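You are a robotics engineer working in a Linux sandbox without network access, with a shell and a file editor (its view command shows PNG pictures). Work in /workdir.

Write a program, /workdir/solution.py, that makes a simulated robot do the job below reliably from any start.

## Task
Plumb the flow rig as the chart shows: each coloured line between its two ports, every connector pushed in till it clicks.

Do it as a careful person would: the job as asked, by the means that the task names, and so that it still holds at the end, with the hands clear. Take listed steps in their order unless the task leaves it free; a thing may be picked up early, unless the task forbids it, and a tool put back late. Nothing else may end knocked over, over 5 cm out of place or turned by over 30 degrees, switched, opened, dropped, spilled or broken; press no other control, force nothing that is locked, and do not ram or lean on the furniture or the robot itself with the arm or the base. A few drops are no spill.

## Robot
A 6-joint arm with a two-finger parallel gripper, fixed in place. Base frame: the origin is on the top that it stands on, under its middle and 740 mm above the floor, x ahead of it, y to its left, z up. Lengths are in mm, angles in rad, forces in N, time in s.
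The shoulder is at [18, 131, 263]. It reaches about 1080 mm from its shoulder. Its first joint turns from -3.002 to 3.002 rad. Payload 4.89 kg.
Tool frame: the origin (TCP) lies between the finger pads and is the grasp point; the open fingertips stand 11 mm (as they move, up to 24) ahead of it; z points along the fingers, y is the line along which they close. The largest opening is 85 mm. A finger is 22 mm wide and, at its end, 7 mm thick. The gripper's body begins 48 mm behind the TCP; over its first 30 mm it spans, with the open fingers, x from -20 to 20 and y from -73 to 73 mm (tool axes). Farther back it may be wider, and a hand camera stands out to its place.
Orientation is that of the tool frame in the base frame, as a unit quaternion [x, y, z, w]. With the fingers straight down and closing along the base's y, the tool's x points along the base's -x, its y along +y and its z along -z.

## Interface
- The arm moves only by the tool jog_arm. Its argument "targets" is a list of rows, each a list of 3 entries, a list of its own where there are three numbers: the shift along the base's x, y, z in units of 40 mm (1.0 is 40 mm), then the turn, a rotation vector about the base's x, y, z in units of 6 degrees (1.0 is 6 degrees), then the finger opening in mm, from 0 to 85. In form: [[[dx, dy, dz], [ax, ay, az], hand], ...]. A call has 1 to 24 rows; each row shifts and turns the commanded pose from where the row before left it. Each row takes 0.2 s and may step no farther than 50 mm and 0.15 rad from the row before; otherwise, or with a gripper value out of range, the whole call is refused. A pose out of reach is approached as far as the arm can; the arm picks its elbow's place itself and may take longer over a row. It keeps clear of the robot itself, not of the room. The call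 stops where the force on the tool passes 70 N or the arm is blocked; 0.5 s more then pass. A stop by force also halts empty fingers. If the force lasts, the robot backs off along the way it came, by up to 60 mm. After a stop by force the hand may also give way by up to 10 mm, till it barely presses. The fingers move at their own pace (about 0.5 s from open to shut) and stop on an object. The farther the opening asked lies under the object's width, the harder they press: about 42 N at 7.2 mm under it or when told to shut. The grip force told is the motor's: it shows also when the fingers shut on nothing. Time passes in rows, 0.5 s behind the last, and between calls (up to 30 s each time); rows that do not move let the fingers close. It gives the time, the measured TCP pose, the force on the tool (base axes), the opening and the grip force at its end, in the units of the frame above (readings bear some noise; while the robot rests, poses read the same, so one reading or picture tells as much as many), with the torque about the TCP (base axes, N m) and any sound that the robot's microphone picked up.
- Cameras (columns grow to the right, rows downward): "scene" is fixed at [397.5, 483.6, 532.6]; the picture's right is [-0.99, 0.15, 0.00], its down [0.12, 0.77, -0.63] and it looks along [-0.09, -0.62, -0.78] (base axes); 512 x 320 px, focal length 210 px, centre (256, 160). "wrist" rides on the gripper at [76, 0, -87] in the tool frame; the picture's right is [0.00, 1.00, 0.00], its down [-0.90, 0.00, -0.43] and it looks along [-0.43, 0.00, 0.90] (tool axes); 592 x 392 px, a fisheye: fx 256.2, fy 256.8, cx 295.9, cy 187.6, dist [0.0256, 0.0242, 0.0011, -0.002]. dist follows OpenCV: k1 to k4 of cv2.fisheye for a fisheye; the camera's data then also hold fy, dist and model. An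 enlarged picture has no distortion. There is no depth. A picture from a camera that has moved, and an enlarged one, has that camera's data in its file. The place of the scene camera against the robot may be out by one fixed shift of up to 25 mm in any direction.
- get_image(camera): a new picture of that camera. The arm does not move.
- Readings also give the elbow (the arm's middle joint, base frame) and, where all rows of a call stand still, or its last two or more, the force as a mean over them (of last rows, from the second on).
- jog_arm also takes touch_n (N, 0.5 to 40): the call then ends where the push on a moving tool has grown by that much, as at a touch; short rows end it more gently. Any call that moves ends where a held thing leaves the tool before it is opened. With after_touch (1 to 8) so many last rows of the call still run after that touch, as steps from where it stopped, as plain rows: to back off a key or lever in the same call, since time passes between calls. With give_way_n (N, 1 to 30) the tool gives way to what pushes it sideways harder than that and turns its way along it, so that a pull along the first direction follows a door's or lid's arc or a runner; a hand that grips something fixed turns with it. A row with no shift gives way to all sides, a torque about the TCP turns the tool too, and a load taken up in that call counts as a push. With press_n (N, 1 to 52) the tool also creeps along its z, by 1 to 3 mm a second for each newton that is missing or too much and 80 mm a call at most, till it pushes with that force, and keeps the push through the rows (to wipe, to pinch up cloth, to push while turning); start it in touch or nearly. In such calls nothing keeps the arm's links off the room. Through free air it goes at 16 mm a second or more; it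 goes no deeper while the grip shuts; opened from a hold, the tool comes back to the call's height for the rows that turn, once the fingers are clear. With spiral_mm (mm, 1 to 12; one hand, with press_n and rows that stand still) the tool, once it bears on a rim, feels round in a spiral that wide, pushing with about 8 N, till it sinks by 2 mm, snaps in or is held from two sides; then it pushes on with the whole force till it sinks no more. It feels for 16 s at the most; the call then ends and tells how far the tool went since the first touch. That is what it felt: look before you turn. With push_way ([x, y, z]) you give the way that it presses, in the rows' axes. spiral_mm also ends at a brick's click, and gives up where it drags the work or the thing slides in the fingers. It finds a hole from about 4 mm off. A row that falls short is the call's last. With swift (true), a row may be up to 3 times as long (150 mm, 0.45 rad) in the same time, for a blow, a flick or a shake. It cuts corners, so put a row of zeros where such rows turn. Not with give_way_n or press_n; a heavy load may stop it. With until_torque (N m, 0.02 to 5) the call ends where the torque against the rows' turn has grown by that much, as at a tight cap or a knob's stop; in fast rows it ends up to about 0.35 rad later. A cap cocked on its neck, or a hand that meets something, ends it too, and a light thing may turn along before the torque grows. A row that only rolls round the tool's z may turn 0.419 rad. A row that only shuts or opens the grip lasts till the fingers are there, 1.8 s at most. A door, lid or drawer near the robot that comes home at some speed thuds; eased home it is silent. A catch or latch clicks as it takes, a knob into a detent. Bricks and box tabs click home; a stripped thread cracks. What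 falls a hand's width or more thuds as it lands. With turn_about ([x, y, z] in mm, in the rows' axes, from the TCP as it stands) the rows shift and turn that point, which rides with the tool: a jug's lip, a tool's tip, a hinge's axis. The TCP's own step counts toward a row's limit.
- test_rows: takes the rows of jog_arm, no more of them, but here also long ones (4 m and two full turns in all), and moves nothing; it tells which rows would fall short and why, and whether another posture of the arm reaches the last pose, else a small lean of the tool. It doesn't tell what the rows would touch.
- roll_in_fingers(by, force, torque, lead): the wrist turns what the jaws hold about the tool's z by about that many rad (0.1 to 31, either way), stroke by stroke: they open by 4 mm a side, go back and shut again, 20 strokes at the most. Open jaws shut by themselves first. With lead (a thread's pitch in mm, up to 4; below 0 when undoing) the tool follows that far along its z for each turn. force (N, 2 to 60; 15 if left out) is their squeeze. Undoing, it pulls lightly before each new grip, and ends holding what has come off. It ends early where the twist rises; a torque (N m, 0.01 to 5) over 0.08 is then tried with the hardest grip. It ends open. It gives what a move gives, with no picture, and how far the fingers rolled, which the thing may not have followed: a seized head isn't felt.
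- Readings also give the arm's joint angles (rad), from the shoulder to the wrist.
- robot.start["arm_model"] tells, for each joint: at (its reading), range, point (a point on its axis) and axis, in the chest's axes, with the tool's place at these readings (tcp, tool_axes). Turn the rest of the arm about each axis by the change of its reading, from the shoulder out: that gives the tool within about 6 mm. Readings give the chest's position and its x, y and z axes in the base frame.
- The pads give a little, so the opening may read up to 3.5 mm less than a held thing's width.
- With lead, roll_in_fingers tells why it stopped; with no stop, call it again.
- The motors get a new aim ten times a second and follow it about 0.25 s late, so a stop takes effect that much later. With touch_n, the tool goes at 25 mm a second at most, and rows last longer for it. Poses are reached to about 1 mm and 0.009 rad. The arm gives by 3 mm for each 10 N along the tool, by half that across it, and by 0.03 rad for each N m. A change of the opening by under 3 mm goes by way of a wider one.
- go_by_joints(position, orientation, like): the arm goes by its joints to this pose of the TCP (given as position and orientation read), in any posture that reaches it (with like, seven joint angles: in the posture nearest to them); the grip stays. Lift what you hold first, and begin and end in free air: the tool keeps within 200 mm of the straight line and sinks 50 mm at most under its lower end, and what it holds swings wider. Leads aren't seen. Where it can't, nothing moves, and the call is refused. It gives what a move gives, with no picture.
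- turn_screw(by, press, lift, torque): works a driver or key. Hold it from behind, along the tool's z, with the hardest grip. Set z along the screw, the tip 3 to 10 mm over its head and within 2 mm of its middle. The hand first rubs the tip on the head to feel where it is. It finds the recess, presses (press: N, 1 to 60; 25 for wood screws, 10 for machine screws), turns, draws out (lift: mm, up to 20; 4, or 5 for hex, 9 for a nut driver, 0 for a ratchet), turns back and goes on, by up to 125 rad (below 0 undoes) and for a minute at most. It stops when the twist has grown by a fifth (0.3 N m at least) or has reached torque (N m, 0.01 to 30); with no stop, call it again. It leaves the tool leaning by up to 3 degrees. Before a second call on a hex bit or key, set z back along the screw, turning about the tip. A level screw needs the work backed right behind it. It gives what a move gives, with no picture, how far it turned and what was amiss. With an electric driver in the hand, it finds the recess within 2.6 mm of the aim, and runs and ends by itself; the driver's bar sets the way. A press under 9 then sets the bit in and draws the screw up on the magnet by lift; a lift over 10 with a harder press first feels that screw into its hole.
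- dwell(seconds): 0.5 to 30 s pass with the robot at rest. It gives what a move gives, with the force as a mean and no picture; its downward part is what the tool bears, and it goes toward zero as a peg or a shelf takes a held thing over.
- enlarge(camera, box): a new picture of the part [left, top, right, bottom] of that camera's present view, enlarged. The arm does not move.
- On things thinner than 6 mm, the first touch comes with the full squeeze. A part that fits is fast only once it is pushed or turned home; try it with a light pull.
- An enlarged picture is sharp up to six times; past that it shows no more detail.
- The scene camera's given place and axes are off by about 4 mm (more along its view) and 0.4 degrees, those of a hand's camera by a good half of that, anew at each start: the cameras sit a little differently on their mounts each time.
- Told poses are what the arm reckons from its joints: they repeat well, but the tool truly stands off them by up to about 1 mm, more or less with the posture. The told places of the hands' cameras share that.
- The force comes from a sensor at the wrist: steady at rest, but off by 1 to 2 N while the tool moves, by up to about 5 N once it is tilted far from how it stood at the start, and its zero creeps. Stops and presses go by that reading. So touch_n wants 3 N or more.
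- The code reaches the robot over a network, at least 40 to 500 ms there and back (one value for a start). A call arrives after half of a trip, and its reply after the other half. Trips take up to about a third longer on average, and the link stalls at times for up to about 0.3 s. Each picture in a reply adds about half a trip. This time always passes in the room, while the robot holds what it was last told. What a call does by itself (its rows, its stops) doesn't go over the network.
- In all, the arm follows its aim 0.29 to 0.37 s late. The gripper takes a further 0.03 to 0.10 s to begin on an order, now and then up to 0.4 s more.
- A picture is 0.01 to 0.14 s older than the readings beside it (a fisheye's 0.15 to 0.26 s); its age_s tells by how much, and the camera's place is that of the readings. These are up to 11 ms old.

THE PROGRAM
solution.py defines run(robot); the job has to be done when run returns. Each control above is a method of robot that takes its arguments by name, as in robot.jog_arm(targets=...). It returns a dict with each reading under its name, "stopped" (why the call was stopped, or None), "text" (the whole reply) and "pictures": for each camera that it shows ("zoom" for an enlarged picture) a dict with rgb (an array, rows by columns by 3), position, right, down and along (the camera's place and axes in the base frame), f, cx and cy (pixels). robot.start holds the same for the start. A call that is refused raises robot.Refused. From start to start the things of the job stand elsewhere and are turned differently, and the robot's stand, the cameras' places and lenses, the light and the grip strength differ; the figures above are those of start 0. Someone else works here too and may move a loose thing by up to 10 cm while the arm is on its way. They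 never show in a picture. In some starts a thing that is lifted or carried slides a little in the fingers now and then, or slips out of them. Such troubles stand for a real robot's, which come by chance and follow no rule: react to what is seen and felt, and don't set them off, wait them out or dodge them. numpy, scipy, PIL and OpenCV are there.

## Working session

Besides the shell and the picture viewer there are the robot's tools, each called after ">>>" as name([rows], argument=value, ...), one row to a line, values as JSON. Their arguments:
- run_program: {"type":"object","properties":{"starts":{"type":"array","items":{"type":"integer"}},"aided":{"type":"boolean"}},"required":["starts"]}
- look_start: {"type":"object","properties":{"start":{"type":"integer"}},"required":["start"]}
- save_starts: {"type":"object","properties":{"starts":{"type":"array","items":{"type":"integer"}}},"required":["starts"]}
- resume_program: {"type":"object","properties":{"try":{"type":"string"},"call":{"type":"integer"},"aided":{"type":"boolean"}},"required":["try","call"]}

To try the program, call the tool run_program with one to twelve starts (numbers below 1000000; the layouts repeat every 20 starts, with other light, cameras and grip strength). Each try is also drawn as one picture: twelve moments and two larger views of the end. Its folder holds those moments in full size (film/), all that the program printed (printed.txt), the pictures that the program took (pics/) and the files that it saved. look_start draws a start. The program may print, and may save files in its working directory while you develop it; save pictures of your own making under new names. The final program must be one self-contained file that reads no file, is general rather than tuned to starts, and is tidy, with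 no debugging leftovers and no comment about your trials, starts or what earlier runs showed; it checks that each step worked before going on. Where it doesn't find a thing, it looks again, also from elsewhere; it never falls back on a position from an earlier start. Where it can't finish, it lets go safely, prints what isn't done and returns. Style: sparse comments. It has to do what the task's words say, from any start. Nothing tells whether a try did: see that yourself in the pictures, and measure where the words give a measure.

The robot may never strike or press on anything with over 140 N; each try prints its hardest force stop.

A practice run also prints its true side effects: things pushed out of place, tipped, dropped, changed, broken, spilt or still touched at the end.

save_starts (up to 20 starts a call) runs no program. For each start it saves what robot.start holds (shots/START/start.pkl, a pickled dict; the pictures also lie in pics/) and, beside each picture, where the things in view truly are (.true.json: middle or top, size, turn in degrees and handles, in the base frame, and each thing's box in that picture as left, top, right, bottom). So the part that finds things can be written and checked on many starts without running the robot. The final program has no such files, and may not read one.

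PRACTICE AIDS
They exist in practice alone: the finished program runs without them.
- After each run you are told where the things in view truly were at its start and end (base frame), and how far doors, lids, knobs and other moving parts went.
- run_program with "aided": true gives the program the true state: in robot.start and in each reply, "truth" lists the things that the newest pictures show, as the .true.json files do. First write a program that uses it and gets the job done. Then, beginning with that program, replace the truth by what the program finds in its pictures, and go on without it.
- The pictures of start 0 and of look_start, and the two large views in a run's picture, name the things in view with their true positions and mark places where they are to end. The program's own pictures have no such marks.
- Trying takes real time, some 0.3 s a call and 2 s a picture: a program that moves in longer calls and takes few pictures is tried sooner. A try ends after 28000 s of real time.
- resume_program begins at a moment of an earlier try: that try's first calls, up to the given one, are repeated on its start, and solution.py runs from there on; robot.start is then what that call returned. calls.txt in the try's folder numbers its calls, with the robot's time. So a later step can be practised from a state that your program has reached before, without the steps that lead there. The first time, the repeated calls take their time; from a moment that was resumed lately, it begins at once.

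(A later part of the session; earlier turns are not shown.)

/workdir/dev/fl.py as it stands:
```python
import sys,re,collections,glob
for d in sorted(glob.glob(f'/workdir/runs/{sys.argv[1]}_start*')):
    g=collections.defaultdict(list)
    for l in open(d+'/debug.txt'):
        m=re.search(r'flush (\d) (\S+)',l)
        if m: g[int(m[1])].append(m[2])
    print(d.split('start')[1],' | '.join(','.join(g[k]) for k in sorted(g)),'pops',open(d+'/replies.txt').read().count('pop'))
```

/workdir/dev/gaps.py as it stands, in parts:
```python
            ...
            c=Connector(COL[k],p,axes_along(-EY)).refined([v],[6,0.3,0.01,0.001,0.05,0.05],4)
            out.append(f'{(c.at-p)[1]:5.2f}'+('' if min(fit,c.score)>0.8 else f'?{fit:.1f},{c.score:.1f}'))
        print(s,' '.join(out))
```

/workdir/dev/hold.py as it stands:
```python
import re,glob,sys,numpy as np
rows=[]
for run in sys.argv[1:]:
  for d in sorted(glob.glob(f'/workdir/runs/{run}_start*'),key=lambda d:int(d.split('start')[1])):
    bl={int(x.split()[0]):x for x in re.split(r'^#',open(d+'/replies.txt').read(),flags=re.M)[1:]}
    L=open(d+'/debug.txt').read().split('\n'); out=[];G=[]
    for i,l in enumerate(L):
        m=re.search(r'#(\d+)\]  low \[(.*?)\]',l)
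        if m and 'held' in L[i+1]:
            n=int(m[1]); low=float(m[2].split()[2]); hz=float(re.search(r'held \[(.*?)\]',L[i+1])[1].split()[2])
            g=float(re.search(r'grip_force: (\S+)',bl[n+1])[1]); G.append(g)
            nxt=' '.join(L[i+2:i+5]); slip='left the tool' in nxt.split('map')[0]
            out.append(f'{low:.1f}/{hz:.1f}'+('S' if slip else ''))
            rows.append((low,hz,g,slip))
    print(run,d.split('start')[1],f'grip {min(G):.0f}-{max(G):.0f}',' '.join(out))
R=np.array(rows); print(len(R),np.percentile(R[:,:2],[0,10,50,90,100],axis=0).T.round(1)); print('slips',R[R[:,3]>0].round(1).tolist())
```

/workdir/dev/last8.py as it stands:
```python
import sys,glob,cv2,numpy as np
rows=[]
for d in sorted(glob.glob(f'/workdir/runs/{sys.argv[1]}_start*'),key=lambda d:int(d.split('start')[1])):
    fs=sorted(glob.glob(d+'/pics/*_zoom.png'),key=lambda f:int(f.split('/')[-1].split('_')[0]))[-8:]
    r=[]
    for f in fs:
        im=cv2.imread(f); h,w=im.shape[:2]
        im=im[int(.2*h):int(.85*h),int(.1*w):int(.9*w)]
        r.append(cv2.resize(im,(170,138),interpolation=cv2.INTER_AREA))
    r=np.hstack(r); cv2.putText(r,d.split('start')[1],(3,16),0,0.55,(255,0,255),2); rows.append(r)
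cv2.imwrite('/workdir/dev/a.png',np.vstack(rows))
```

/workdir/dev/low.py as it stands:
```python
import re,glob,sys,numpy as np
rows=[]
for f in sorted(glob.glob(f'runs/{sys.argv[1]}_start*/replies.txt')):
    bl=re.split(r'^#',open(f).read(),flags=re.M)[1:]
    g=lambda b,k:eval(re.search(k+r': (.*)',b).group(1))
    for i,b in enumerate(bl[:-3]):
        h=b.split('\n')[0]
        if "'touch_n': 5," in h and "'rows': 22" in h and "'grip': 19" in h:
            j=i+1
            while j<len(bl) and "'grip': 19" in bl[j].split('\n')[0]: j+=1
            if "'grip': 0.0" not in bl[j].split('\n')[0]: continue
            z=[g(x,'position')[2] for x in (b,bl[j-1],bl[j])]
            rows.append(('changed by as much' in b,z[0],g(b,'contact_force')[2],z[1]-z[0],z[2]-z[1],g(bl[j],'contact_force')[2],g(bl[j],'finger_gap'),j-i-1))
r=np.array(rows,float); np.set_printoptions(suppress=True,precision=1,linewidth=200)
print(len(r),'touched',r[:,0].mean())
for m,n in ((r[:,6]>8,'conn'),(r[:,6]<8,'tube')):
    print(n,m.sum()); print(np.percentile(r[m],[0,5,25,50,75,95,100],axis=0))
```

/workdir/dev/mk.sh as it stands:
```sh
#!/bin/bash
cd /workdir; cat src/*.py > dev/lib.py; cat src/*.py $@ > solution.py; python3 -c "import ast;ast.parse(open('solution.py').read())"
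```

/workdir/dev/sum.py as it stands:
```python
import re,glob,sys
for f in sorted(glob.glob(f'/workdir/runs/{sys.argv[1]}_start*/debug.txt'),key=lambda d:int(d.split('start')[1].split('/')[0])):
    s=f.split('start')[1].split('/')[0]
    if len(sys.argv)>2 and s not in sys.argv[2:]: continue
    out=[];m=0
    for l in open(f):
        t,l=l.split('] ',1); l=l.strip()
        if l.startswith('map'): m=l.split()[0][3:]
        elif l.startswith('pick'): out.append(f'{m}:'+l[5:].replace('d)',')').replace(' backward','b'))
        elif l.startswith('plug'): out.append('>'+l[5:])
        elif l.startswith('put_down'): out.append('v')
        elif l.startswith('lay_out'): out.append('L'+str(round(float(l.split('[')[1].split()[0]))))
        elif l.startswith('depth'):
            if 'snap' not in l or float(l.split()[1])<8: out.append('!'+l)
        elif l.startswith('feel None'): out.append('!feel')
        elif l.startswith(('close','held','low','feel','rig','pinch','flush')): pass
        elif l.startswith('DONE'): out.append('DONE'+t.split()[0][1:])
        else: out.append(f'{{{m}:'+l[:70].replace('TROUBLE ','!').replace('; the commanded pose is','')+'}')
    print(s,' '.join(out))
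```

>>> run_program(starts=[115,103,107,108,5,6,13,112], aided=false)

```text
start 115: the program ran to its end; ended at 873 s after 514 calls; force stops 0; side effects: none; picture: runs/029_start115/film.png
truly, at the start (base frame, mm): blue line middle [179.0, 575.0, 6.0]; blue luer connector middle [245.0, 500.0, 6.0], turned -145.0 degrees; blue luer connector middle [209.0, 475.0, 6.0], turned -145.0 degrees; red line middle [65.0, 399.0, 3.0]; red luer connector middle [106.0, 305.0, 6.0], turned -169.0 degrees; red luer connector middle [63.0, 296.0, 6.0], turned -169.0 degrees; yellow line middle [152.0, 669.0, 3.0]; yellow luer connector middle [238.0, 612.0, 6.0], turned -136.0 degrees; yellow luer connector middle [207.0, 581.0, 6.0], turned -136.0 degrees; green line middle [61.0, 567.0, 3.0]; green luer connector middle [161.0, 542.0, 6.0], turned -116.0 degrees; green luer connector middle [141.0, 503.0, 6.0], turned -116.0 degrees; plumbing chart middle [432.0, 243.0, 193.0], turned -133.0 degrees
truly, at the end (base frame, mm): blue line middle [311.0, 612.0, 24.0]; blue luer connector middle [423.0, 595.0, 45.0], turned -135.0 degrees; blue luer connector middle [321.0, 493.0, 45.0], turned -135.0 degrees; red line middle [273.0, 576.0, 25.0]; red luer connector middle [388.0, 560.0, 45.0], turned -135.0 degrees; red luer connector middle [285.0, 457.0, 45.0], turned -135.0 degrees; yellow line middle [150.0, 458.0, 23.0]; yellow luer connector middle [250.0, 422.0, 45.0], turned -135.0 degrees; yellow luer connector middle [183.0, 355.0, 45.0], turned -135.0 degrees; green line middle [43.0, 350.0, 23.0]; green luer connector middle [147.0, 319.0, 45.0], turned -135.0 degrees; green luer connector middle [73.0, 245.0, 45.0], turned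 -135.0 degrees; plumbing chart middle [432.0, 243.0, 193.0], turned -133.0 degrees
All lines are plugged as the chart shows.

start 103: the program ran to its end; ended at 805 s after 496 calls; force stops 0; side effects: none; picture: runs/029_start103/film.png
truly, at the start (base frame, mm): blue line middle [816.0, 50.0, 3.0]; red line middle [463.0, 10.0, 3.0]; red luer connector middle [514.0, -79.0, 6.0], turned -162.0 degrees; red luer connector middle [472.0, -92.0, 6.0], turned -162.0 degrees; yellow line middle [964.0, 64.0, 3.0]; yellow luer connector middle [964.0, -39.0, 6.0], turned 168.0 degrees; yellow luer connector middle [921.0, -29.0, 6.0], turned 168.0 degrees; green line middle [658.0, 38.0, 3.0]; green luer connector middle [707.0, -53.0, 6.0], turned -164.0 degrees; green luer connector middle [664.0, -65.0, 6.0], turned -164.0 degrees
truly, at the end (base frame, mm): blue line middle [898.0, -37.0, 24.0]; blue luer connector middle [970.0, -129.0, 45.0], turned -180.0 degrees; blue luer connector middle [825.0, -129.0, 45.0], turned 180.0 degrees; red line middle [848.0, -37.0, 24.0]; red luer connector middle [920.0, -129.0, 45.0], turned -179.0 degrees; red luer connector middle [775.0, -129.0, 45.0], turned 180.0 degrees; yellow line middle [677.0, -33.0, 23.0]; yellow luer connector middle [725.0, -129.0, 45.0], turned 180.0 degrees; yellow luer connector middle [630.0, -129.0, 45.0], turned -180.0 degrees; green line middle [528.0, -33.0, 25.0]; green luer connector middle [580.0, -129.0, 45.0], turned -180.0 degrees; green luer connector middle [475.0, -129.0, 45.0], turned 180.0 degrees; plumbing chart middle [766.0, -378.0, 193.0], turned 177.0 degrees
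All lines are plugged as the chart shows.

start 107: the program ran to its end; ended at 769 s after 480 calls; force stops 0; side effects: none; picture: runs/029_start107/film.png
truly, at the start (base frame, mm): blue line middle [172.0, 533.0, 3.0]; blue luer connector middle [277.0, 547.0, 6.0], turned -95.0 degrees; blue luer connector middle [265.0, 489.0, 6.0], turned -100.0 degrees; red line middle [33.0, 385.0, 3.0]; red luer connector middle [78.0, 292.0, 6.0], turned -166.0 degrees; red luer connector middle [35.0, 282.0, 6.0], turned -166.0 degrees; yellow line middle [247.0, 693.0, 3.0]; yellow luer connector middle [348.0, 676.0, 6.0], turned -112.0 degrees; yellow luer connector middle [332.0, 635.0, 6.0], turned -112.0 degrees; green line middle [145.0, 550.0, 5.0]; green luer connector middle [195.0, 460.0, 6.0], turned -159.0 degrees; green luer connector middle [150.0, 447.0, 6.0], turned -169.0 degrees
truly, at the end (base frame, mm): blue line middle [307.0, 609.0, 24.0]; blue luer connector middle [423.0, 595.0, 45.0], turned -135.0 degrees; blue luer connector middle [321.0, 493.0, 45.0], turned -135.0 degrees; red line middle [272.0, 575.0, 24.0]; red luer connector middle [388.0, 560.0, 45.0], turned -135.0 degrees; red luer connector middle [285.0, 457.0, 45.0], turned -135.0 degrees; yellow line middle [149.0, 456.0, 23.0]; yellow luer connector middle [250.0, 422.0, 45.0], turned -135.0 degrees; yellow luer connector middle [183.0, 355.0, 45.0], turned -135.0 degrees; green line middle [42.0, 349.0, 25.0]; green luer connector middle [73.0, 245.0, 45.0], turned -135.0 degrees; plumbing chart middle [421.0, 248.0, 193.0], turned -140.0 degrees
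All lines are plugged as the chart shows.

start 108: the program ran to its end; ended at 901 s after 486 calls; force stops 0; side effects: none; picture: runs/029_start108/film.png
truly, at the start (base frame, mm): blue line middle [168.0, 552.0, 3.0]; blue luer connector middle [266.0, 524.0, 6.0], turned -119.0 degrees; blue luer connector middle [245.0, 485.0, 6.0], turned -119.0 degrees; red line middle [21.0, 475.0, 3.0]; red luer connector middle [91.0, 401.0, 6.0], turned -148.0 degrees; red luer connector middle [59.0, 380.0, 6.0], turned -147.0 degrees; yellow line middle [237.0, 630.0, 3.0]; yellow luer connector middle [337.0, 607.0, 6.0], turned -115.0 degrees; yellow luer connector middle [318.0, 568.0, 6.0], turned -115.0 degrees; green line middle [88.0, 537.0, 5.0]; green luer connector middle [173.0, 489.0, 7.0], turned 66.0 degrees; green luer connector middle [148.0, 457.0, 6.0], turned 33.0 degrees; plumbing chart middle [392.0, 204.0, 193.0], turned -133.0 degrees
truly, at the end (base frame, mm): blue line middle [308.0, 609.0, 24.0]; blue luer connector middle [423.0, 595.0, 45.0], turned -135.0 degrees; blue luer connector middle [321.0, 493.0, 45.0], turned -135.0 degrees; red line middle [273.0, 575.0, 24.0]; red luer connector middle [388.0, 560.0, 45.0], turned -135.0 degrees; red luer connector middle [285.0, 457.0, 45.0], turned -135.0 degrees; yellow line middle [149.0, 457.0, 23.0]; yellow luer connector middle [250.0, 422.0, 45.0], turned -135.0 degrees; yellow luer connector middle [183.0, 355.0, 45.0], turned -135.0 degrees; green line middle [42.0, 349.0, 27.0]; green luer connector middle [73.0, 245.0, 45.0], turned 45.0 degrees; plumbing chart middle [392.0, 204.0, 193.0], turned -133.0 degrees
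All lines are plugged as the chart shows.

start 5: the program ran to its end; ended at 779 s after 492 calls; force stops 0; side effects: none; picture: runs/029_start5/film.png
truly, at the start (base frame, mm): blue line middle [160.0, 555.0, 3.0]; blue luer connector middle [252.0, 509.0, 6.0], turned -129.0 degrees; blue luer connector middle [224.0, 475.0, 6.0], turned -129.0 degrees; red line middle [-42.0, 503.0, 3.0]; red luer connector middle [52.0, 461.0, 6.0], turned -127.0 degrees; red luer connector middle [26.0, 425.0, 6.0], turned -126.0 degrees; yellow line middle [273.0, 645.0, 3.0]; yellow luer connector middle [375.0, 628.0, 6.0], turned -112.0 degrees; yellow luer connector middle [358.0, 587.0, 6.0], turned -112.0 degrees; green line middle [77.0, 445.0, 3.0]; green luer connector middle [178.0, 425.0, 6.0], turned -113.0 degrees; green luer connector middle [161.0, 385.0, 6.0], turned -113.0 degrees
truly, at the end (base frame, mm): blue line middle [307.0, 609.0, 24.0]; blue luer connector middle [423.0, 595.0, 45.0], turned -135.0 degrees; blue luer connector middle [321.0, 493.0, 45.0], turned -135.0 degrees; red line middle [274.0, 575.0, 27.0]; red luer connector middle [285.0, 457.0, 45.0], turned 45.0 degrees; red luer connector middle [388.0, 560.0, 45.0], turned 45.0 degrees; yellow line middle [150.0, 457.0, 23.0]; yellow luer connector middle [250.0, 422.0, 45.0], turned -135.0 degrees; yellow luer connector middle [183.0, 355.0, 45.0], turned -135.0 degrees; green line middle [42.0, 349.0, 25.0]; green luer connector middle [147.0, 319.0, 45.0], turned -135.0 degrees; green luer connector middle [73.0, 245.0, 45.0], turned -135.0 degrees; plumbing chart middle [404.0, 220.0, 193.0], turned -133.0 degrees
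All lines are plugged as the chart shows.

start 6: the program ran to its end; ended at 822 s after 496 calls; force stops 0; side effects: none; picture: runs/029_start6/film.png
truly, at the start (base frame, mm): blue line middle [767.0, 28.0, 3.0]; blue luer connector middle [791.0, -71.0, 6.0], turned -179.0 degrees; blue luer connector middle [747.0, -72.0, 6.0], turned -179.0 degrees; red line middle [563.0, 103.0, 4.0]; red luer connector middle [566.0, 1.0, 6.0], turned 6.0 degrees; red luer connector middle [531.0, 14.0, 7.0], turned -29.0 degrees; yellow line middle [842.0, 32.0, 3.0]; yellow luer connector middle [900.0, -53.0, 6.0], turned -158.0 degrees; yellow luer connector middle [859.0, -69.0, 6.0], turned -158.0 degrees; green line middle [639.0, 54.0, 3.0]; plumbing chart middle [666.0, -387.0, 193.0], turned 179.0 degrees
truly, at the end (base frame, mm): blue line middle [898.0, -37.0, 24.0]; blue luer connector middle [970.0, -129.0, 45.0], turned -180.0 degrees; blue luer connector middle [825.0, -129.0, 45.0], turned 180.0 degrees; red line middle [849.0, -37.0, 27.0]; red luer connector middle [775.0, -128.0, 45.0], turned 0.0 degrees; red luer connector middle [920.0, -128.0, 45.0], turned 0.0 degrees; yellow line middle [679.0, -33.0, 23.0]; yellow luer connector middle [725.0, -129.0, 45.0], turned 180.0 degrees; yellow luer connector middle [630.0, -129.0, 45.0], turned 180.0 degrees; green line middle [527.0, -32.0, 25.0]; green luer connector middle [580.0, -129.0, 45.0], turned 180.0 degrees; green luer connector middle [475.0, -129.0, 45.0], turned -180.0 degrees; plumbing chart middle [666.0, -387.0, 193.0], turned 179.0 degrees
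All lines are plugged as the chart shows.

start 13: the program ran to its end; ended at 756 s after 483 calls; force stops 0; side effects: none; picture: runs/029_start13/film.png
truly, at the start (base frame, mm): blue line middle [847.0, 69.0, 3.0]; blue luer connector middle [861.0, -33.0, 6.0], turned 176.0 degrees; blue luer connector middle [818.0, -29.0, 6.0], turned 176.0 degrees; red line middle [462.0, 13.0, 3.0]; red luer connector middle [516.0, -75.0, 6.0], turned -161.0 degrees; red luer connector middle [474.0, -90.0, 6.0], turned -161.0 degrees; yellow line middle [900.0, 1.0, 3.0]; yellow luer connector middle [900.0, -100.0, 6.0], turned 173.0 degrees; yellow luer connector middle [857.0, -94.0, 6.0], turned 173.0 degrees; green line middle [722.0, 3.0, 3.0]; green luer connector middle [695.0, -97.0, 6.0], turned 152.0 degrees; green luer connector middle [656.0, -76.0, 6.0], turned 152.0 degrees; plumbing chart middle [817.0, -384.0, 193.0], turned 179.0 degrees
truly, at the end (base frame, mm): blue line middle [898.0, -37.0, 24.0]; blue luer connector middle [970.0, -129.0, 45.0], turned -180.0 degrees; blue luer connector middle [825.0, -129.0, 45.0], turned 180.0 degrees; red line middle [849.0, -37.0, 24.0]; red luer connector middle [920.0, -129.0, 45.0], turned 180.0 degrees; red luer connector middle [775.0, -129.0, 45.0], turned 180.0 degrees; yellow line middle [685.0, -33.0, 24.0]; yellow luer connector middle [725.0, -129.0, 45.0], turned 180.0 degrees; yellow luer connector middle [630.0, -129.0, 45.0], turned 180.0 degrees; green line middle [527.0, -33.0, 25.0]; green luer connector middle [580.0, -129.0, 45.0], turned 180.0 degrees; green luer connector middle [475.0, -129.0, 45.0], turned 180.0 degrees; plumbing chart middle [817.0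, -384.0, 193.0], turned 179.0 degrees
All lines are plugged as the chart shows.

start 112: the program ran to its end; ended at 852 s after 524 calls; force stops 0; side effects: none; picture: runs/029_start112/film.png
truly, at the start (base frame, mm): blue line middle [878.0, 11.0, 8.0]; blue luer connector middle [831.0, -72.0, 6.0], turned -22.0 degrees; blue luer connector middle [800.0, -52.0, 6.0], turned -56.0 degrees; red line middle [549.0, 97.0, 3.0]; red luer connector middle [579.0, -1.0, 6.0], turned -175.0 degrees; red luer connector middle [536.0, -5.0, 6.0], turned -175.0 degrees; yellow line middle [918.0, 106.0, 3.0]; yellow luer connector middle [932.0, 1.0, 6.0], turned 177.0 degrees; yellow luer connector middle [884.0, 10.0, 6.0], turned 172.0 degrees; green line middle [661.0, 0.0, 3.0]; green luer connector middle [656.0, -103.0, 6.0], turned 165.0 degrees; green luer connector middle [614.0, -91.0, 6.0], turned 165.0 degrees
truly, at the end (base frame, mm): blue line middle [898.0, -37.0, 26.0]; blue luer connector middle [825.0, -128.0, 45.0], turned 0.0 degrees; blue luer connector middle [970.0, -128.0, 45.0], turned 1.0 degrees; red line middle [848.0, -36.0, 24.0]; red luer connector middle [920.0, -128.0, 45.0], turned -180.0 degrees; red luer connector middle [775.0, -128.0, 45.0], turned -180.0 degrees; yellow line middle [678.0, -33.0, 23.0]; yellow luer connector middle [725.0, -129.0, 45.0], turned -180.0 degrees; yellow luer connector middle [630.0, -129.0, 45.0], turned 180.0 degrees; green line middle [527.0, -33.0, 25.0]; green luer connector middle [580.0, -129.0, 45.0], turned 180.0 degrees; green luer connector middle [475.0, -128.0, 45.0], turned -180.0 degrees; plumbing chart middle [723.0, -382.0, 193.0], turned -180.0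 degrees
Looking again: stopped in row 8: the held thing left the tool; the commanded pose is now the measured one
All lines are plugged as the chart shows.
```

```bash
cd /workdir && dev/mk.sh && python3 dev/fl.py 029; python3 dev/hold.py 029; python3 dev/low.py 029 | head -9; python3 dev/sum.py 029 | grep -o '![^>]*' | head; awk 'length>120' solution.py; grep -n -i -E 'debug|imwrite|open\(|truth|trial|_say' solution.py
```

```text
103 0.4,0.56,0.28,0.26 | 0.21,0.15,0.16 | 0.12,0.13,0.13 | 0.15,0.1,0.1 | 0.12,0.09,0.09 | 0.16,0.09,0.13 | 0.26,0.11,0.07 | 0.22,0.15,0.12 pops 0
107 0.22,0.1,0.1 | 0.12,0.1,0.1 | 0.19,0.1,0.1 | 0.14,0.09,0.09 | 0.06,0.09,0.1 | 0.15,0.09,0.09 | 0.08,0.08,0.09 | 0.25,0.13,0.13 pops 0
108 0.16,0.2,0.18 | 0.09,0.1,0.12 | 0.08,0.07,0.06 | 0.09,0.07,0.06 | 0.14,0.17,0.15 | 0.15,0.13,0.13 | 0.09,0.05,0.05 | 0.12,0.11,0.09 pops 0
112 0.15,0.56,0.11,0.11 | 0.18,0.13,0.12 | 0.11,0.09,0.09 | 0.13,0.11,0.11 | 0.21,0.14,0.12 | 0.16,0.14,0.15 | 0.1,0.11,0.11 | 0.15,0.14,0.16 pops 0
115 0.14,0.17,0.17 | 0.19,0.11,0.11 | 0.24,0.12,0.12 | 0.87,0.52,0.27,0.26 | 0.06,0.07,0.08 | 0.13,0.09,0.09 | 0.2,0.1,0.09 | 0.15,0.11,0.12 pops 0
13 0.11,0.12,0.09 | 0.11,0.13,0.12 | 0.08,0.1,0.08 | 0.08,0.1,0.08 | 0.08,0.09,0.08 | 0.14,0.11,0.12 | 0.11,0.09,0.1 | 0.22,0.14,0.16 pops 0
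5 0.12,0.13,0.15 | 0.18,0.12,0.12 | 0.06,0.08,0.07 | 0.1,0.09,0.09 | 0.13,0.11,0.1 | 0.14,0.12,0.1 | 0.17,0.16,0.15 | 0.18,0.15,0.15 pops 0
6 0.2,0.11,0.12 | 0.13,0.11,0.1 | 0.13,0.12,0.09 | 0.08,0.08,0.08 | 0.24,0.17,0.15 | 0.15,0.09,0.09 | 0.12,0.08,0.08 | 0.15,0.08,0.08 pops 0
029 5 grip 24-25 0.9/-0.8 1.7/-2.0 1.2/-1.3 0.7/-0.8 1.2/-1.2 0.0/0.0 1.3/-1.4 1.8/-2.0
029 6 grip 20-21 0.4/-0.2 2.3/-2.7 1.7/-2.0 1.4/-1.3 1.5/-1.9 0.6/-0.6 0.3/-0.3 1.2/-1.2 1.7/-1.8 0.1/-0.2
029 13 grip 22-23 0.4/-0.4 1.3/-1.7 0.9/-0.9 1.9/-2.3 1.4/-1.5 0.4/-0.4 2.1/-2.2 0.7/-0.7 0.9/-0.9 1.9/-2.3
029 103 grip 24-24 0.7/-1.1 1.1/-1.2 1.5/-1.8 0.8/-0.8 -0.7/0.7 1.4/-1.4 0.2/-0.0 0.7/-0.8 1.1/-1.2 1.4/-1.3
029 107 grip 21-22 2.0/-2.4 1.4/-1.6 0.4/-0.4 1.6/-1.7 0.8/-1.0 1.1/-1.2 1.7/-1.8 1.7/-1.7 0.8/-0.9 1.7/-1.9
029 108 grip 26-27 1.0/-0.9 1.7/-1.8 2.2/-2.4 1.6/-2.2 0.4/-0.6 2.0/-2.2 0.9/-0.9 0.5/-0.4 2.5/-2.7 0.9/-0.8
029 112 grip 33-35 1.1/-2.2 0.8/-0.8 1.3/-1.6 2.4/-2.6S 0.6/-0.9 0.3/-0.1 1.3/-1.3 0.6/-0.6 1.0/-1.1 2.5/-2.6 0.2/-0.5
029 115 grip 20-21 0.7/-0.8 1.8/-2.0 0.5/-1.5 0.7/-0.7 1.2/-1.4 1.1/-1.5 1.3/-1.4 1.9/-2.3 0.6/-0.6 0.3/-0.3
79 [[-0.7  0.4  1.1  1.9  2.5]
 [-2.7 -2.3 -1.2 -0.4  0.7]]
slips [[2.4, -2.6, 33.1, 1.0]]
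83 touched 0.8072289156626506
conn 79
[[ 0.  25.3 -0.2  1.  -0.2 -0.9 11.5  1. ]
 [ 0.  25.6  0.3  1.  -0.1 -0.8 11.5  1. ]
 [ 1.  25.8  0.6  1.1 -0.1 -0.1 11.6  1. ]
 [ 1.  25.9  1.1  1.3  0.   0.2 12.   1. ]
 [ 1.  26.1  1.8  1.8  0.   0.9 12.   2. ]
 [ 1.  26.4  3.7  2.1  0.2  1.3 12.1  2. ]
 [ 1.  26.7  4.3  2.3  0.8  1.9 12.1  3. ]]
!stopped in row 8: the held thing left the tool; the commanded } 5:G(136,67,-43) 
```

>>> run_program(starts=[200,201,202,203,204,205,206,207,208,209,210,211], aided=false)

```text
start 200: the program ran to its end; ended at 763 s after 387 calls; force stops 0; side effects: none; picture: runs/030_start200/film.png
truly, at the start (base frame, mm): blue line middle [795.0, 48.0, 4.0]; blue luer connector middle [774.0, -52.0, 6.0], turned 157.0 degrees; blue luer connector middle [733.0, -34.0, 6.0], turned 154.0 degrees; red line middle [509.0, 23.0, 3.0]; red luer connector middle [577.0, -55.0, 6.0], turned -151.0 degrees; red luer connector middle [538.0, -76.0, 6.0], turned -151.0 degrees; yellow line middle [849.0, 24.0, 3.0]; yellow luer connector middle [869.0, -78.0, 6.0], turned 179.0 degrees; yellow luer connector middle [824.0, -76.0, 6.0], turned 176.0 degrees; green line middle [682.0, 53.0, 3.0]; green luer connector middle [670.0, -49.0, 6.0], turned 161.0 degrees; green luer connector middle [628.0, -35.0, 6.0], turned 161.0 degrees
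truly, at the end (base frame, mm): blue line middle [898.0, -37.0, 23.0]; blue luer connector middle [970.0, -128.0, 45.0], turned -179.0 degrees; red line middle [849.0, -36.0, 25.0]; red luer connector middle [920.0, -128.0, 45.0], turned -180.0 degrees; red luer connector middle [775.0, -128.0, 45.0], turned 180.0 degrees; yellow line middle [678.0, -33.0, 23.0]; yellow luer connector middle [725.0, -129.0, 45.0], turned -180.0 degrees; green line middle [527.0, -32.0, 25.0]; green luer connector middle [580.0, -128.0, 45.0], turned 180.0 degrees; green luer connector middle [475.0, -128.0, 45.0], turned 180.0 degrees; plumbing chart middle [811.0, -387.0, 193.0], turned 177.0 degrees
All lines are plugged as the chart shows.

start 201: the program ran to its end; ended at 768 s after 407 calls; force stops 0; side effects: none; picture: runs/030_start201/film.png
truly, at the start (base frame, mm): blue line middle [855.0, 33.0, 3.0]; blue luer connector middle [811.0, -59.0, 6.0], turned 142.0 degrees; blue luer connector middle [776.0, -32.0, 6.0], turned 142.0 degrees; red line middle [560.0, 47.0, 4.0]; red luer connector middle [575.0, -54.0, 6.0], turned 178.0 degrees; red luer connector middle [529.0, -52.0, 6.0], turned 173.0 degrees; yellow line middle [962.0, 6.0, 3.0]; yellow luer connector middle [962.0, -97.0, 6.0], turned 168.0 degrees; yellow luer connector middle [919.0, -87.0, 6.0], turned 168.0 degrees; green line middle [600.0, 20.0, 3.0]; green luer connector middle [674.0, -50.0, 6.0], turned -147.0 degrees; green luer connector middle [638.0, -75.0, 6.0], turned -146.0 degrees
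truly, at the end (base frame, mm): blue line middle [898.0, -37.0, 24.0]; blue luer connector middle [970.0, -129.0, 45.0], turned -180.0 degrees; red line middle [849.0, -37.0, 23.0]; red luer connector middle [920.0, -129.0, 45.0], turned -180.0 degrees; red luer connector middle [775.0, -129.0, 45.0], turned -180.0 degrees; yellow line middle [678.0, -33.0, 23.0]; yellow luer connector middle [725.0, -129.0, 45.0], turned -180.0 degrees; green line middle [527.0, -33.0, 25.0]; green luer connector middle [580.0, -129.0, 45.0], turned 180.0 degrees; green luer connector middle [475.0, -129.0, 45.0], turned 180.0 degrees; plumbing chart middle [735.0, -381.0, 193.0], turned 174.0 degrees
Looking again: stopped in row 10: the held thing left the tool; the commanded pose is now the measured one
All lines are plugged as the chart shows.

start 202: the program ran to its end; ended at 926 s after 523 calls; force stops 0; side effects: none; picture: runs/030_start202/film.png
truly, at the start (base frame, mm): blue line middle [209.0, 607.0, 3.0]; blue luer connector middle [296.0, 554.0, 6.0], turned -134.0 degrees; blue luer connector middle [265.0, 522.0, 6.0], turned -134.0 degrees; red line middle [43.0, 468.0, 3.0]; red luer connector middle [87.0, 375.0, 6.0], turned -166.0 degrees; red luer connector middle [45.0, 365.0, 6.0], turned -166.0 degrees; yellow line middle [192.0, 691.0, 3.0]; yellow luer connector middle [292.0, 665.0, 6.0], turned -117.0 degrees; yellow luer connector middle [272.0, 626.0, 6.0], turned -117.0 degrees; green line middle [128.0, 577.0, 3.0]; green luer connector middle [168.0, 482.0, 6.0], turned -170.0 degrees; green luer connector middle [124.0, 474.0, 6.0], turned -170.0 degrees
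truly, at the end (base frame, mm): blue line middle [307.0, 609.0, 24.0]; blue luer connector middle [423.0, 595.0, 45.0], turned -135.0 degrees; blue luer connector middle [321.0, 493.0, 45.0], turned -135.0 degrees; red line middle [271.0, 574.0, 27.0]; red luer connector middle [285.0, 457.0, 45.0], turned 45.0 degrees; red luer connector middle [388.0, 560.0, 45.0], turned 45.0 degrees; yellow line middle [149.0, 457.0, 22.0]; yellow luer connector middle [250.0, 422.0, 45.0], turned -136.0 degrees; green line middle [42.0, 350.0, 25.0]; green luer connector middle [147.0, 319.0, 45.0], turned -135.0 degrees; green luer connector middle [73.0, 245.0, 45.0], turned -135.0 degrees; plumbing chart middle [427.0, 261.0, 193.0], turned -137.0 degrees
Looking again: stopped in row 8: the held thing left the tool; the commanded pose is now the measured one
Looking again: stopped in row 10: the held thing left the tool; the commanded pose is now the measured one
Looking again: stopped in row 8: the held thing left the tool; the commanded pose is now the measured one
Looking again: stopped in row 15: the held thing left the tool; the commanded pose is now the measured one
All lines are plugged as the chart shows.

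start 203: the program ran to its end; ended at 863 s after 467 calls; force stops 0; side effects: none; picture: runs/030_start203/film.png
truly, at the start (base frame, mm): blue line middle [816.0, 50.0, 3.0]; red line middle [463.0, 10.0, 3.0]; red luer connector middle [514.0, -79.0, 6.0], turned -162.0 degrees; red luer connector middle [472.0, -92.0, 6.0], turned -162.0 degrees; yellow line middle [964.0, 65.0, 3.0]; yellow luer connector middle [964.0, -38.0, 6.0], turned 168.0 degrees; yellow luer connector middle [921.0, -29.0, 6.0], turned 168.0 degrees; green line middle [658.0, 38.0, 3.0]; green luer connector middle [707.0, -53.0, 6.0], turned -164.0 degrees; green luer connector middle [664.0, -65.0, 6.0], turned -164.0 degrees
truly, at the end (base frame, mm): blue line middle [898.0, -37.0, 24.0]; blue luer connector middle [970.0, -128.0, 45.0], turned -180.0 degrees; red line middle [848.0, -36.0, 24.0]; red luer connector middle [920.0, -128.0, 45.0], turned -180.0 degrees; red luer connector middle [775.0, -128.0, 45.0], turned -180.0 degrees; yellow line middle [709.0, -52.0, 37.0]; yellow luer connector middle [725.0, -129.0, 45.0], turned -180.0 degrees; green line middle [526.0, -32.0, 25.0]; green luer connector middle [580.0, -128.0, 45.0], turned -179.0 degrees; green luer connector middle [475.0, -128.0, 45.0], turned 180.0 degrees; plumbing chart middle [766.0, -378.0, 193.0], turned 177.0 degrees
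All lines are plugged as the chart shows.

start 204: the program ran to its end; ended at 726 s after 386 calls; force stops 0; side effects: none; picture: runs/030_start204/film.png
truly, at the start (base frame, mm): blue line middle [193.0, 591.0, 3.0]; blue luer connector middle [268.0, 521.0, 6.0], turned -145.0 degrees; blue luer connector middle [232.0, 496.0, 6.0], turned -145.0 degrees; red line middle [-43.0, 434.0, 3.0]; red luer connector middle [59.0, 421.0, 6.0], turned -109.0 degrees; red luer connector middle [45.0, 380.0, 6.0], turned -109.0 degrees; yellow line middle [182.0, 707.0, 3.0]; yellow luer connector middle [269.0, 653.0, 6.0], turned -134.0 degrees; yellow luer connector middle [239.0, 621.0, 6.0], turned -134.0 degrees; green line middle [36.0, 494.0, 3.0]; green luer connector middle [136.0, 469.0, 6.0], turned -117.0 degrees; green luer connector middle [116.0, 429.0, 6.0], turned -117.0 degrees; plumbing chart middle [419.0, 228.0, 193.0], turned -136.0 degrees
truly, at the end (base frame, mm): blue line middle [307.0, 609.0, 24.0]; blue luer connector middle [423.0, 595.0, 45.0], turned -135.0 degrees; red line middle [273.0, 575.0, 24.0]; red luer connector middle [388.0, 560.0, 45.0], turned -135.0 degrees; red luer connector middle [285.0, 457.0, 45.0], turned -135.0 degrees; yellow line middle [150.0, 457.0, 23.0]; yellow luer connector middle [250.0, 422.0, 45.0], turned -135.0 degrees; green line middle [42.0, 349.0, 25.0]; green luer connector middle [147.0, 319.0, 45.0], turned -135.0 degrees; green luer connector middle [73.0, 245.0, 45.0], turned -135.0 degrees; plumbing chart middle [419.0, 228.0, 193.0], turned -136.0 degrees
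All lines are plugged as the chart shows.

start 205: the program ran to its end; ended at 824 s after 471 calls; force stops 0; side effects: none; picture: runs/030_start205/film.png
truly, at the start (base frame, mm): blue line middle [160.0, 555.0, 3.0]; blue luer connector middle [252.0, 509.0, 6.0], turned -129.0 degrees; blue luer connector middle [224.0, 475.0, 6.0], turned -129.0 degrees; red line middle [-42.0, 503.0, 3.0]; red luer connector middle [52.0, 461.0, 6.0], turned -127.0 degrees; red luer connector middle [26.0, 425.0, 6.0], turned -126.0 degrees; yellow line middle [273.0, 645.0, 3.0]; yellow luer connector middle [375.0, 628.0, 6.0], turned -112.0 degrees; yellow luer connector middle [358.0, 587.0, 6.0], turned -112.0 degrees; green line middle [77.0, 445.0, 3.0]; green luer connector middle [178.0, 425.0, 6.0], turned -113.0 degrees; green luer connector middle [161.0, 385.0, 6.0], turned -113.0 degrees
truly, at the end (base frame, mm): blue line middle [307.0, 609.0, 23.0]; blue luer connector middle [423.0, 595.0, 44.0], turned -135.0 degrees; blue luer connector middle [321.0, 493.0, 45.0], turned -135.0 degrees; red line middle [271.0, 574.0, 29.0]; red luer connector middle [285.0, 457.0, 45.0], turned 46.0 degrees; red luer connector middle [388.0, 560.0, 45.0], turned 45.0 degrees; yellow line middle [149.0, 456.0, 23.0]; yellow luer connector middle [250.0, 422.0, 45.0], turned -135.0 degrees; yellow luer connector middle [183.0, 355.0, 45.0], turned -135.0 degrees; green line middle [42.0, 349.0, 25.0]; green luer connector middle [147.0, 319.0, 45.0], turned -135.0 degrees; green luer connector middle [73.0, 245.0, 45.0], turned -135.0 degrees; plumbing chart middle [405.0, 219.0, 193.0], turned -133.0 degrees
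Looking again: there is no room for the fingers
All lines are plugged as the chart shows.

start 206: the program ran to its end; ended at 722 s after 427 calls; force stops 0; side effects: none; picture: runs/030_start206/film.png
truly, at the start (base frame, mm): blue line middle [767.0, 28.0, 3.0]; blue luer connector middle [791.0, -71.0, 6.0], turned -179.0 degrees; blue luer connector middle [747.0, -72.0, 6.0], turned -179.0 degrees; red line middle [563.0, 103.0, 4.0]; red luer connector middle [566.0, 1.0, 6.0], turned 6.0 degrees; red luer connector middle [531.0, 14.0, 7.0], turned -29.0 degrees; yellow line middle [842.0, 32.0, 3.0]; yellow luer connector middle [900.0, -53.0, 6.0], turned -158.0 degrees; yellow luer connector middle [859.0, -70.0, 6.0], turned -158.0 degrees; green line middle [639.0, 54.0, 3.0]; green luer connector middle [670.0, -43.0, 6.0], turned -172.0 degrees; green luer connector middle [631.0, -49.0, 6.0], turned -176.0 degrees
truly, at the end (base frame, mm): blue line middle [898.0, -37.0, 24.0]; blue luer connector middle [970.0, -129.0, 45.0], turned -180.0 degrees; red line middle [849.0, -37.0, 26.0]; red luer connector middle [775.0, -129.0, 45.0], turned 0.0 degrees; red luer connector middle [920.0, -129.0, 44.0], turned 0.0 degrees; yellow line middle [680.0, -33.0, 23.0]; yellow luer connector middle [725.0, -129.0, 45.0], turned 180.0 degrees; green line middle [527.0, -33.0, 25.0]; green luer connector middle [580.0, -129.0, 45.0], turned -180.0 degrees; green luer connector middle [475.0, -129.0, 45.0], turned 180.0 degrees; plumbing chart middle [666.0, -388.0, 193.0], turned 179.0 degrees
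Looking again: stopped in row 8: the held thing left the tool; the commanded pose is now the measured one
All lines are plugged as the chart shows.

start 207: the program ran to its end; ended at 777 s after 390 calls; force stops 0; side effects: none; picture: runs/030_start207/film.png
truly, at the start (base frame, mm): blue line middle [172.0, 533.0, 3.0]; blue luer connector middle [277.0, 547.0, 6.0], turned -95.0 degrees; blue luer connector middle [265.0, 489.0, 6.0], turned -100.0 degrees; red line middle [33.0, 385.0, 3.0]; red luer connector middle [78.0, 292.0, 6.0], turned -166.0 degrees; red luer connector middle [35.0, 282.0, 6.0], turned -166.0 degrees; yellow line middle [247.0, 693.0, 3.0]; yellow luer connector middle [348.0, 676.0, 6.0], turned -112.0 degrees; yellow luer connector middle [332.0, 635.0, 6.0], turned -112.0 degrees; green line middle [145.0, 550.0, 5.0]; green luer connector middle [195.0, 460.0, 6.0], turned -159.0 degrees; green luer connector middle [150.0, 447.0, 6.0], turned -169.0 degrees; plumbing chart middle [421.0, 248.0, 193.0], turned -140.0 degrees
truly, at the end (base frame, mm): blue line middle [307.0, 609.0, 24.0]; blue luer connector middle [423.0, 595.0, 45.0], turned -135.0 degrees; red line middle [273.0, 576.0, 24.0]; red luer connector middle [388.0, 560.0, 45.0], turned -135.0 degrees; red luer connector middle [285.0, 457.0, 45.0], turned -135.0 degrees; yellow line middle [149.0, 456.0, 24.0]; yellow luer connector middle [250.0, 422.0, 45.0], turned -135.0 degrees; green line middle [42.0, 349.0, 25.0]; green luer connector middle [147.0, 319.0, 45.0], turned -135.0 degrees; green luer connector middle [73.0, 245.0, 45.0], turned -135.0 degrees; plumbing chart middle [421.0, 248.0, 193.0], turned -140.0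 degrees
All lines are plugged as the chart shows.

start 208: the program ran to its end; ended at 634 s after 388 calls; force stops 0; side effects: none; picture: runs/030_start208/film.png
truly, at the start (base frame, mm): blue line middle [168.0, 552.0, 3.0]; blue luer connector middle [266.0, 524.0, 6.0], turned -119.0 degrees; blue luer connector middle [245.0, 485.0, 6.0], turned -119.0 degrees; red line middle [21.0, 475.0, 3.0]; red luer connector middle [91.0, 401.0, 6.0], turned -148.0 degrees; red luer connector middle [59.0, 380.0, 6.0], turned -147.0 degrees; yellow line middle [237.0, 630.0, 3.0]; yellow luer connector middle [337.0, 607.0, 6.0], turned -115.0 degrees; yellow luer connector middle [318.0, 568.0, 6.0], turned -115.0 degrees; green line middle [88.0, 537.0, 5.0]; green luer connector middle [173.0, 489.0, 7.0], turned 66.0 degrees; green luer connector middle [148.0, 457.0, 6.0], turned 33.0 degrees; plumbing chart middle [392.0, 204.0, 193.0], turned -133.0 degrees
truly, at the end (base frame, mm): blue line middle [307.0, 609.0, 24.0]; blue luer connector middle [423.0, 595.0, 45.0], turned -135.0 degrees; blue luer connector middle [321.0, 493.0, 45.0], turned -135.0 degrees; red line middle [273.0, 575.0, 25.0]; red luer connector middle [388.0, 560.0, 45.0], turned -135.0 degrees; red luer connector middle [285.0, 457.0, 45.0], turned -135.0 degrees; yellow line middle [149.0, 456.0, 24.0]; yellow luer connector middle [250.0, 422.0, 45.0], turned -135.0 degrees; green line middle [48.0, 343.0, 29.0]; green luer connector middle [147.0, 319.0, 45.0], turned 45.0 degrees; green luer connector middle [73.0, 245.0, 45.0], turned 44.0 degrees; plumbing chart middle [392.0, 204.0, 193.0], turned -133.0 degrees
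All lines are plugged as the chart shows.

start 209: the program ran to its end; ended at 779 s after 395 calls; force stops 0; side effects: none; picture: runs/030_start209/film.png
truly, at the start (base frame, mm): blue line middle [145.0, 592.0, 3.0]; blue luer connector middle [246.0, 577.0, 6.0], turned -111.0 degrees; blue luer connector middle [231.0, 536.0, 6.0], turned -111.0 degrees; red line middle [61.0, 420.0, 3.0]; yellow line middle [350.0, 728.0, 3.0]; yellow luer connector middle [410.0, 644.0, 6.0], turned -157.0 degrees; yellow luer connector middle [369.0, 627.0, 6.0], turned -157.0 degrees; green line middle [62.0, 563.0, 3.0]; green luer connector middle [159.0, 528.0, 6.0], turned -122.0 degrees; green luer connector middle [136.0, 491.0, 6.0], turned -122.0 degrees
truly, at the end (base frame, mm): blue line middle [307.0, 609.0, 24.0]; blue luer connector middle [423.0, 595.0, 45.0], turned -135.0 degrees; blue luer connector middle [321.0, 493.0, 45.0], turned -135.0 degrees; red line middle [273.0, 575.0, 24.0]; red luer connector middle [388.0, 560.0, 45.0], turned -135.0 degrees; red luer connector middle [285.0, 457.0, 45.0], turned -135.0 degrees; yellow line middle [150.0, 457.0, 24.0]; yellow luer connector middle [250.0, 422.0, 45.0], turned -135.0 degrees; green line middle [42.0, 349.0, 25.0]; green luer connector middle [147.0, 319.0, 45.0], turned -136.0 degrees; green luer connector middle [73.0, 245.0, 45.0], turned -135.0 degrees; plumbing chart middle [392.0, 192.0, 193.0], turned -133.0 degrees
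All lines are plugged as the chart shows.

start 210: the program ran to its end; ended at 580 s after 386 calls; force stops 0; side effects: none; picture: runs/030_start210/film.png
truly, at the start (base frame, mm): blue line middle [785.0, 85.0, 3.0]; blue luer connector middle [803.0, -15.0, 6.0], turned 178.0 degrees; blue luer connector middle [759.0, -14.0, 6.0], turned 178.0 degrees; red line middle [553.0, 35.0, 3.0]; red luer connector middle [588.0, -62.0, 6.0], turned -172.0 degrees; red luer connector middle [544.0, -68.0, 6.0], turned -173.0 degrees; yellow line middle [923.0, 79.0, 3.0]; yellow luer connector middle [893.0, -19.0, 6.0], turned 151.0 degrees; yellow luer connector middle [855.0, 2.0, 6.0], turned 151.0 degrees; green line middle [696.0, 84.0, 3.0]; green luer connector middle [699.0, -19.0, 6.0], turned 169.0 degrees; green luer connector middle [656.0, -11.0, 6.0], turned 169.0 degrees
truly, at the end (base frame, mm): blue line middle [898.0, -37.0, 24.0]; blue luer connector middle [970.0, -128.0, 45.0], turned -180.0 degrees; red line middle [848.0, -36.0, 23.0]; red luer connector middle [920.0, -128.0, 45.0], turned -180.0 degrees; red luer connector middle [775.0, -128.0, 45.0], turned -179.0 degrees; yellow line middle [679.0, -33.0, 23.0]; yellow luer connector middle [725.0, -128.0, 45.0], turned -180.0 degrees; green line middle [526.0, -32.0, 25.0]; green luer connector middle [580.0, -128.0, 45.0], turned -180.0 degrees; green luer connector middle [475.0, -128.0, 45.0], turned -180.0 degrees; plumbing chart middle [754.0, -365.0, 193.0], turned 179.0 degrees
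All lines are plugged as the chart shows.

start 211: the program ran to its end; ended at 598 s after 379 calls; force stops 0; side effects: none; picture: runs/030_start211/film.png
truly, at the start (base frame, mm): blue line middle [212.0, 586.0, 3.0]; blue luer connector middle [312.0, 563.0, 6.0], turned -115.0 degrees; blue luer connector middle [293.0, 524.0, 6.0], turned -115.0 degrees; red line middle [7.0, 457.0, 3.0]; red luer connector middle [70.0, 375.0, 6.0], turned -154.0 degrees; red luer connector middle [30.0, 356.0, 6.0], turned -154.0 degrees; yellow line middle [205.0, 713.0, 3.0]; yellow luer connector middle [275.0, 638.0, 6.0], turned -149.0 degrees; yellow luer connector middle [238.0, 616.0, 6.0], turned -149.0 degrees; green line middle [62.0, 543.0, 3.0]; green luer connector middle [159.0, 511.0, 6.0], turned -121.0 degrees; green luer connector middle [137.0, 473.0, 6.0], turned -121.0 degrees; plumbing chart middle [479.0, 257.0, 193.0], turned -138.0 degrees
truly, at the end (base frame, mm): blue line middle [307.0, 609.0, 24.0]; blue luer connector middle [423.0, 595.0, 45.0], turned -135.0 degrees; blue luer connector middle [321.0, 493.0, 45.0], turned -135.0 degrees; red line middle [273.0, 575.0, 24.0]; red luer connector middle [388.0, 560.0, 45.0], turned -135.0 degrees; red luer connector middle [285.0, 457.0, 45.0], turned -135.0 degrees; yellow line middle [150.0, 457.0, 23.0]; yellow luer connector middle [250.0, 422.0, 45.0], turned -135.0 degrees; yellow luer connector middle [183.0, 355.0, 45.0], turned -135.0 degrees; green line middle [42.0, 349.0, 25.0]; green luer connector middle [147.0, 319.0, 45.0], turned -135.0 degrees; green luer connector middle [73.0, 245.0, 45.0], turned -135.0 degrees; plumbing chart middle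 [479.0, 257.0, 193.0], turned -138.0 degrees
All lines are plugged as the chart shows.
```

```bash
cd /workdir && sed -i 's/if min(fit,c.score)>0.8/if min(fit,c.score)>0.6/' dev/gaps.py && python3 dev/gaps.py 030 && python3 dev/last8.py 030
```

```text
200  0.12  0.13  0.10  0.11  0.13  0.11  0.11  0.16
201  0.12  0.13  0.12  0.14  0.26  0.15  0.11  0.19
202  0.15  0.13  0.38  0.41  0.34  0.13  0.13  0.46
203  0.14  0.26  0.11  0.13  0.12  0.12  0.20  0.15
204  0.19  0.10  0.10  0.12  0.10  0.22  0.10  0.13
205  0.35  0.17  0.09  0.38  0.22  0.37  0.15  0.52
206  0.12  0.23  0.11  0.13  0.13  0.09  0.50  0.16
207  0.18  0.09  0.09  0.14  0.10  0.12  0.13  0.15
208  0.22  0.12  0.12  0.14  0.10  0.20  0.16  0.20
209  0.18  0.31  0.14  0.15  0.12  0.16  0.12  0.23
210  0.23  0.12  0.15  0.12  0.35  0.12  0.42  0.19
211  0.08  0.09  0.17  0.26  0.07  0.07  0.07  0.16
```

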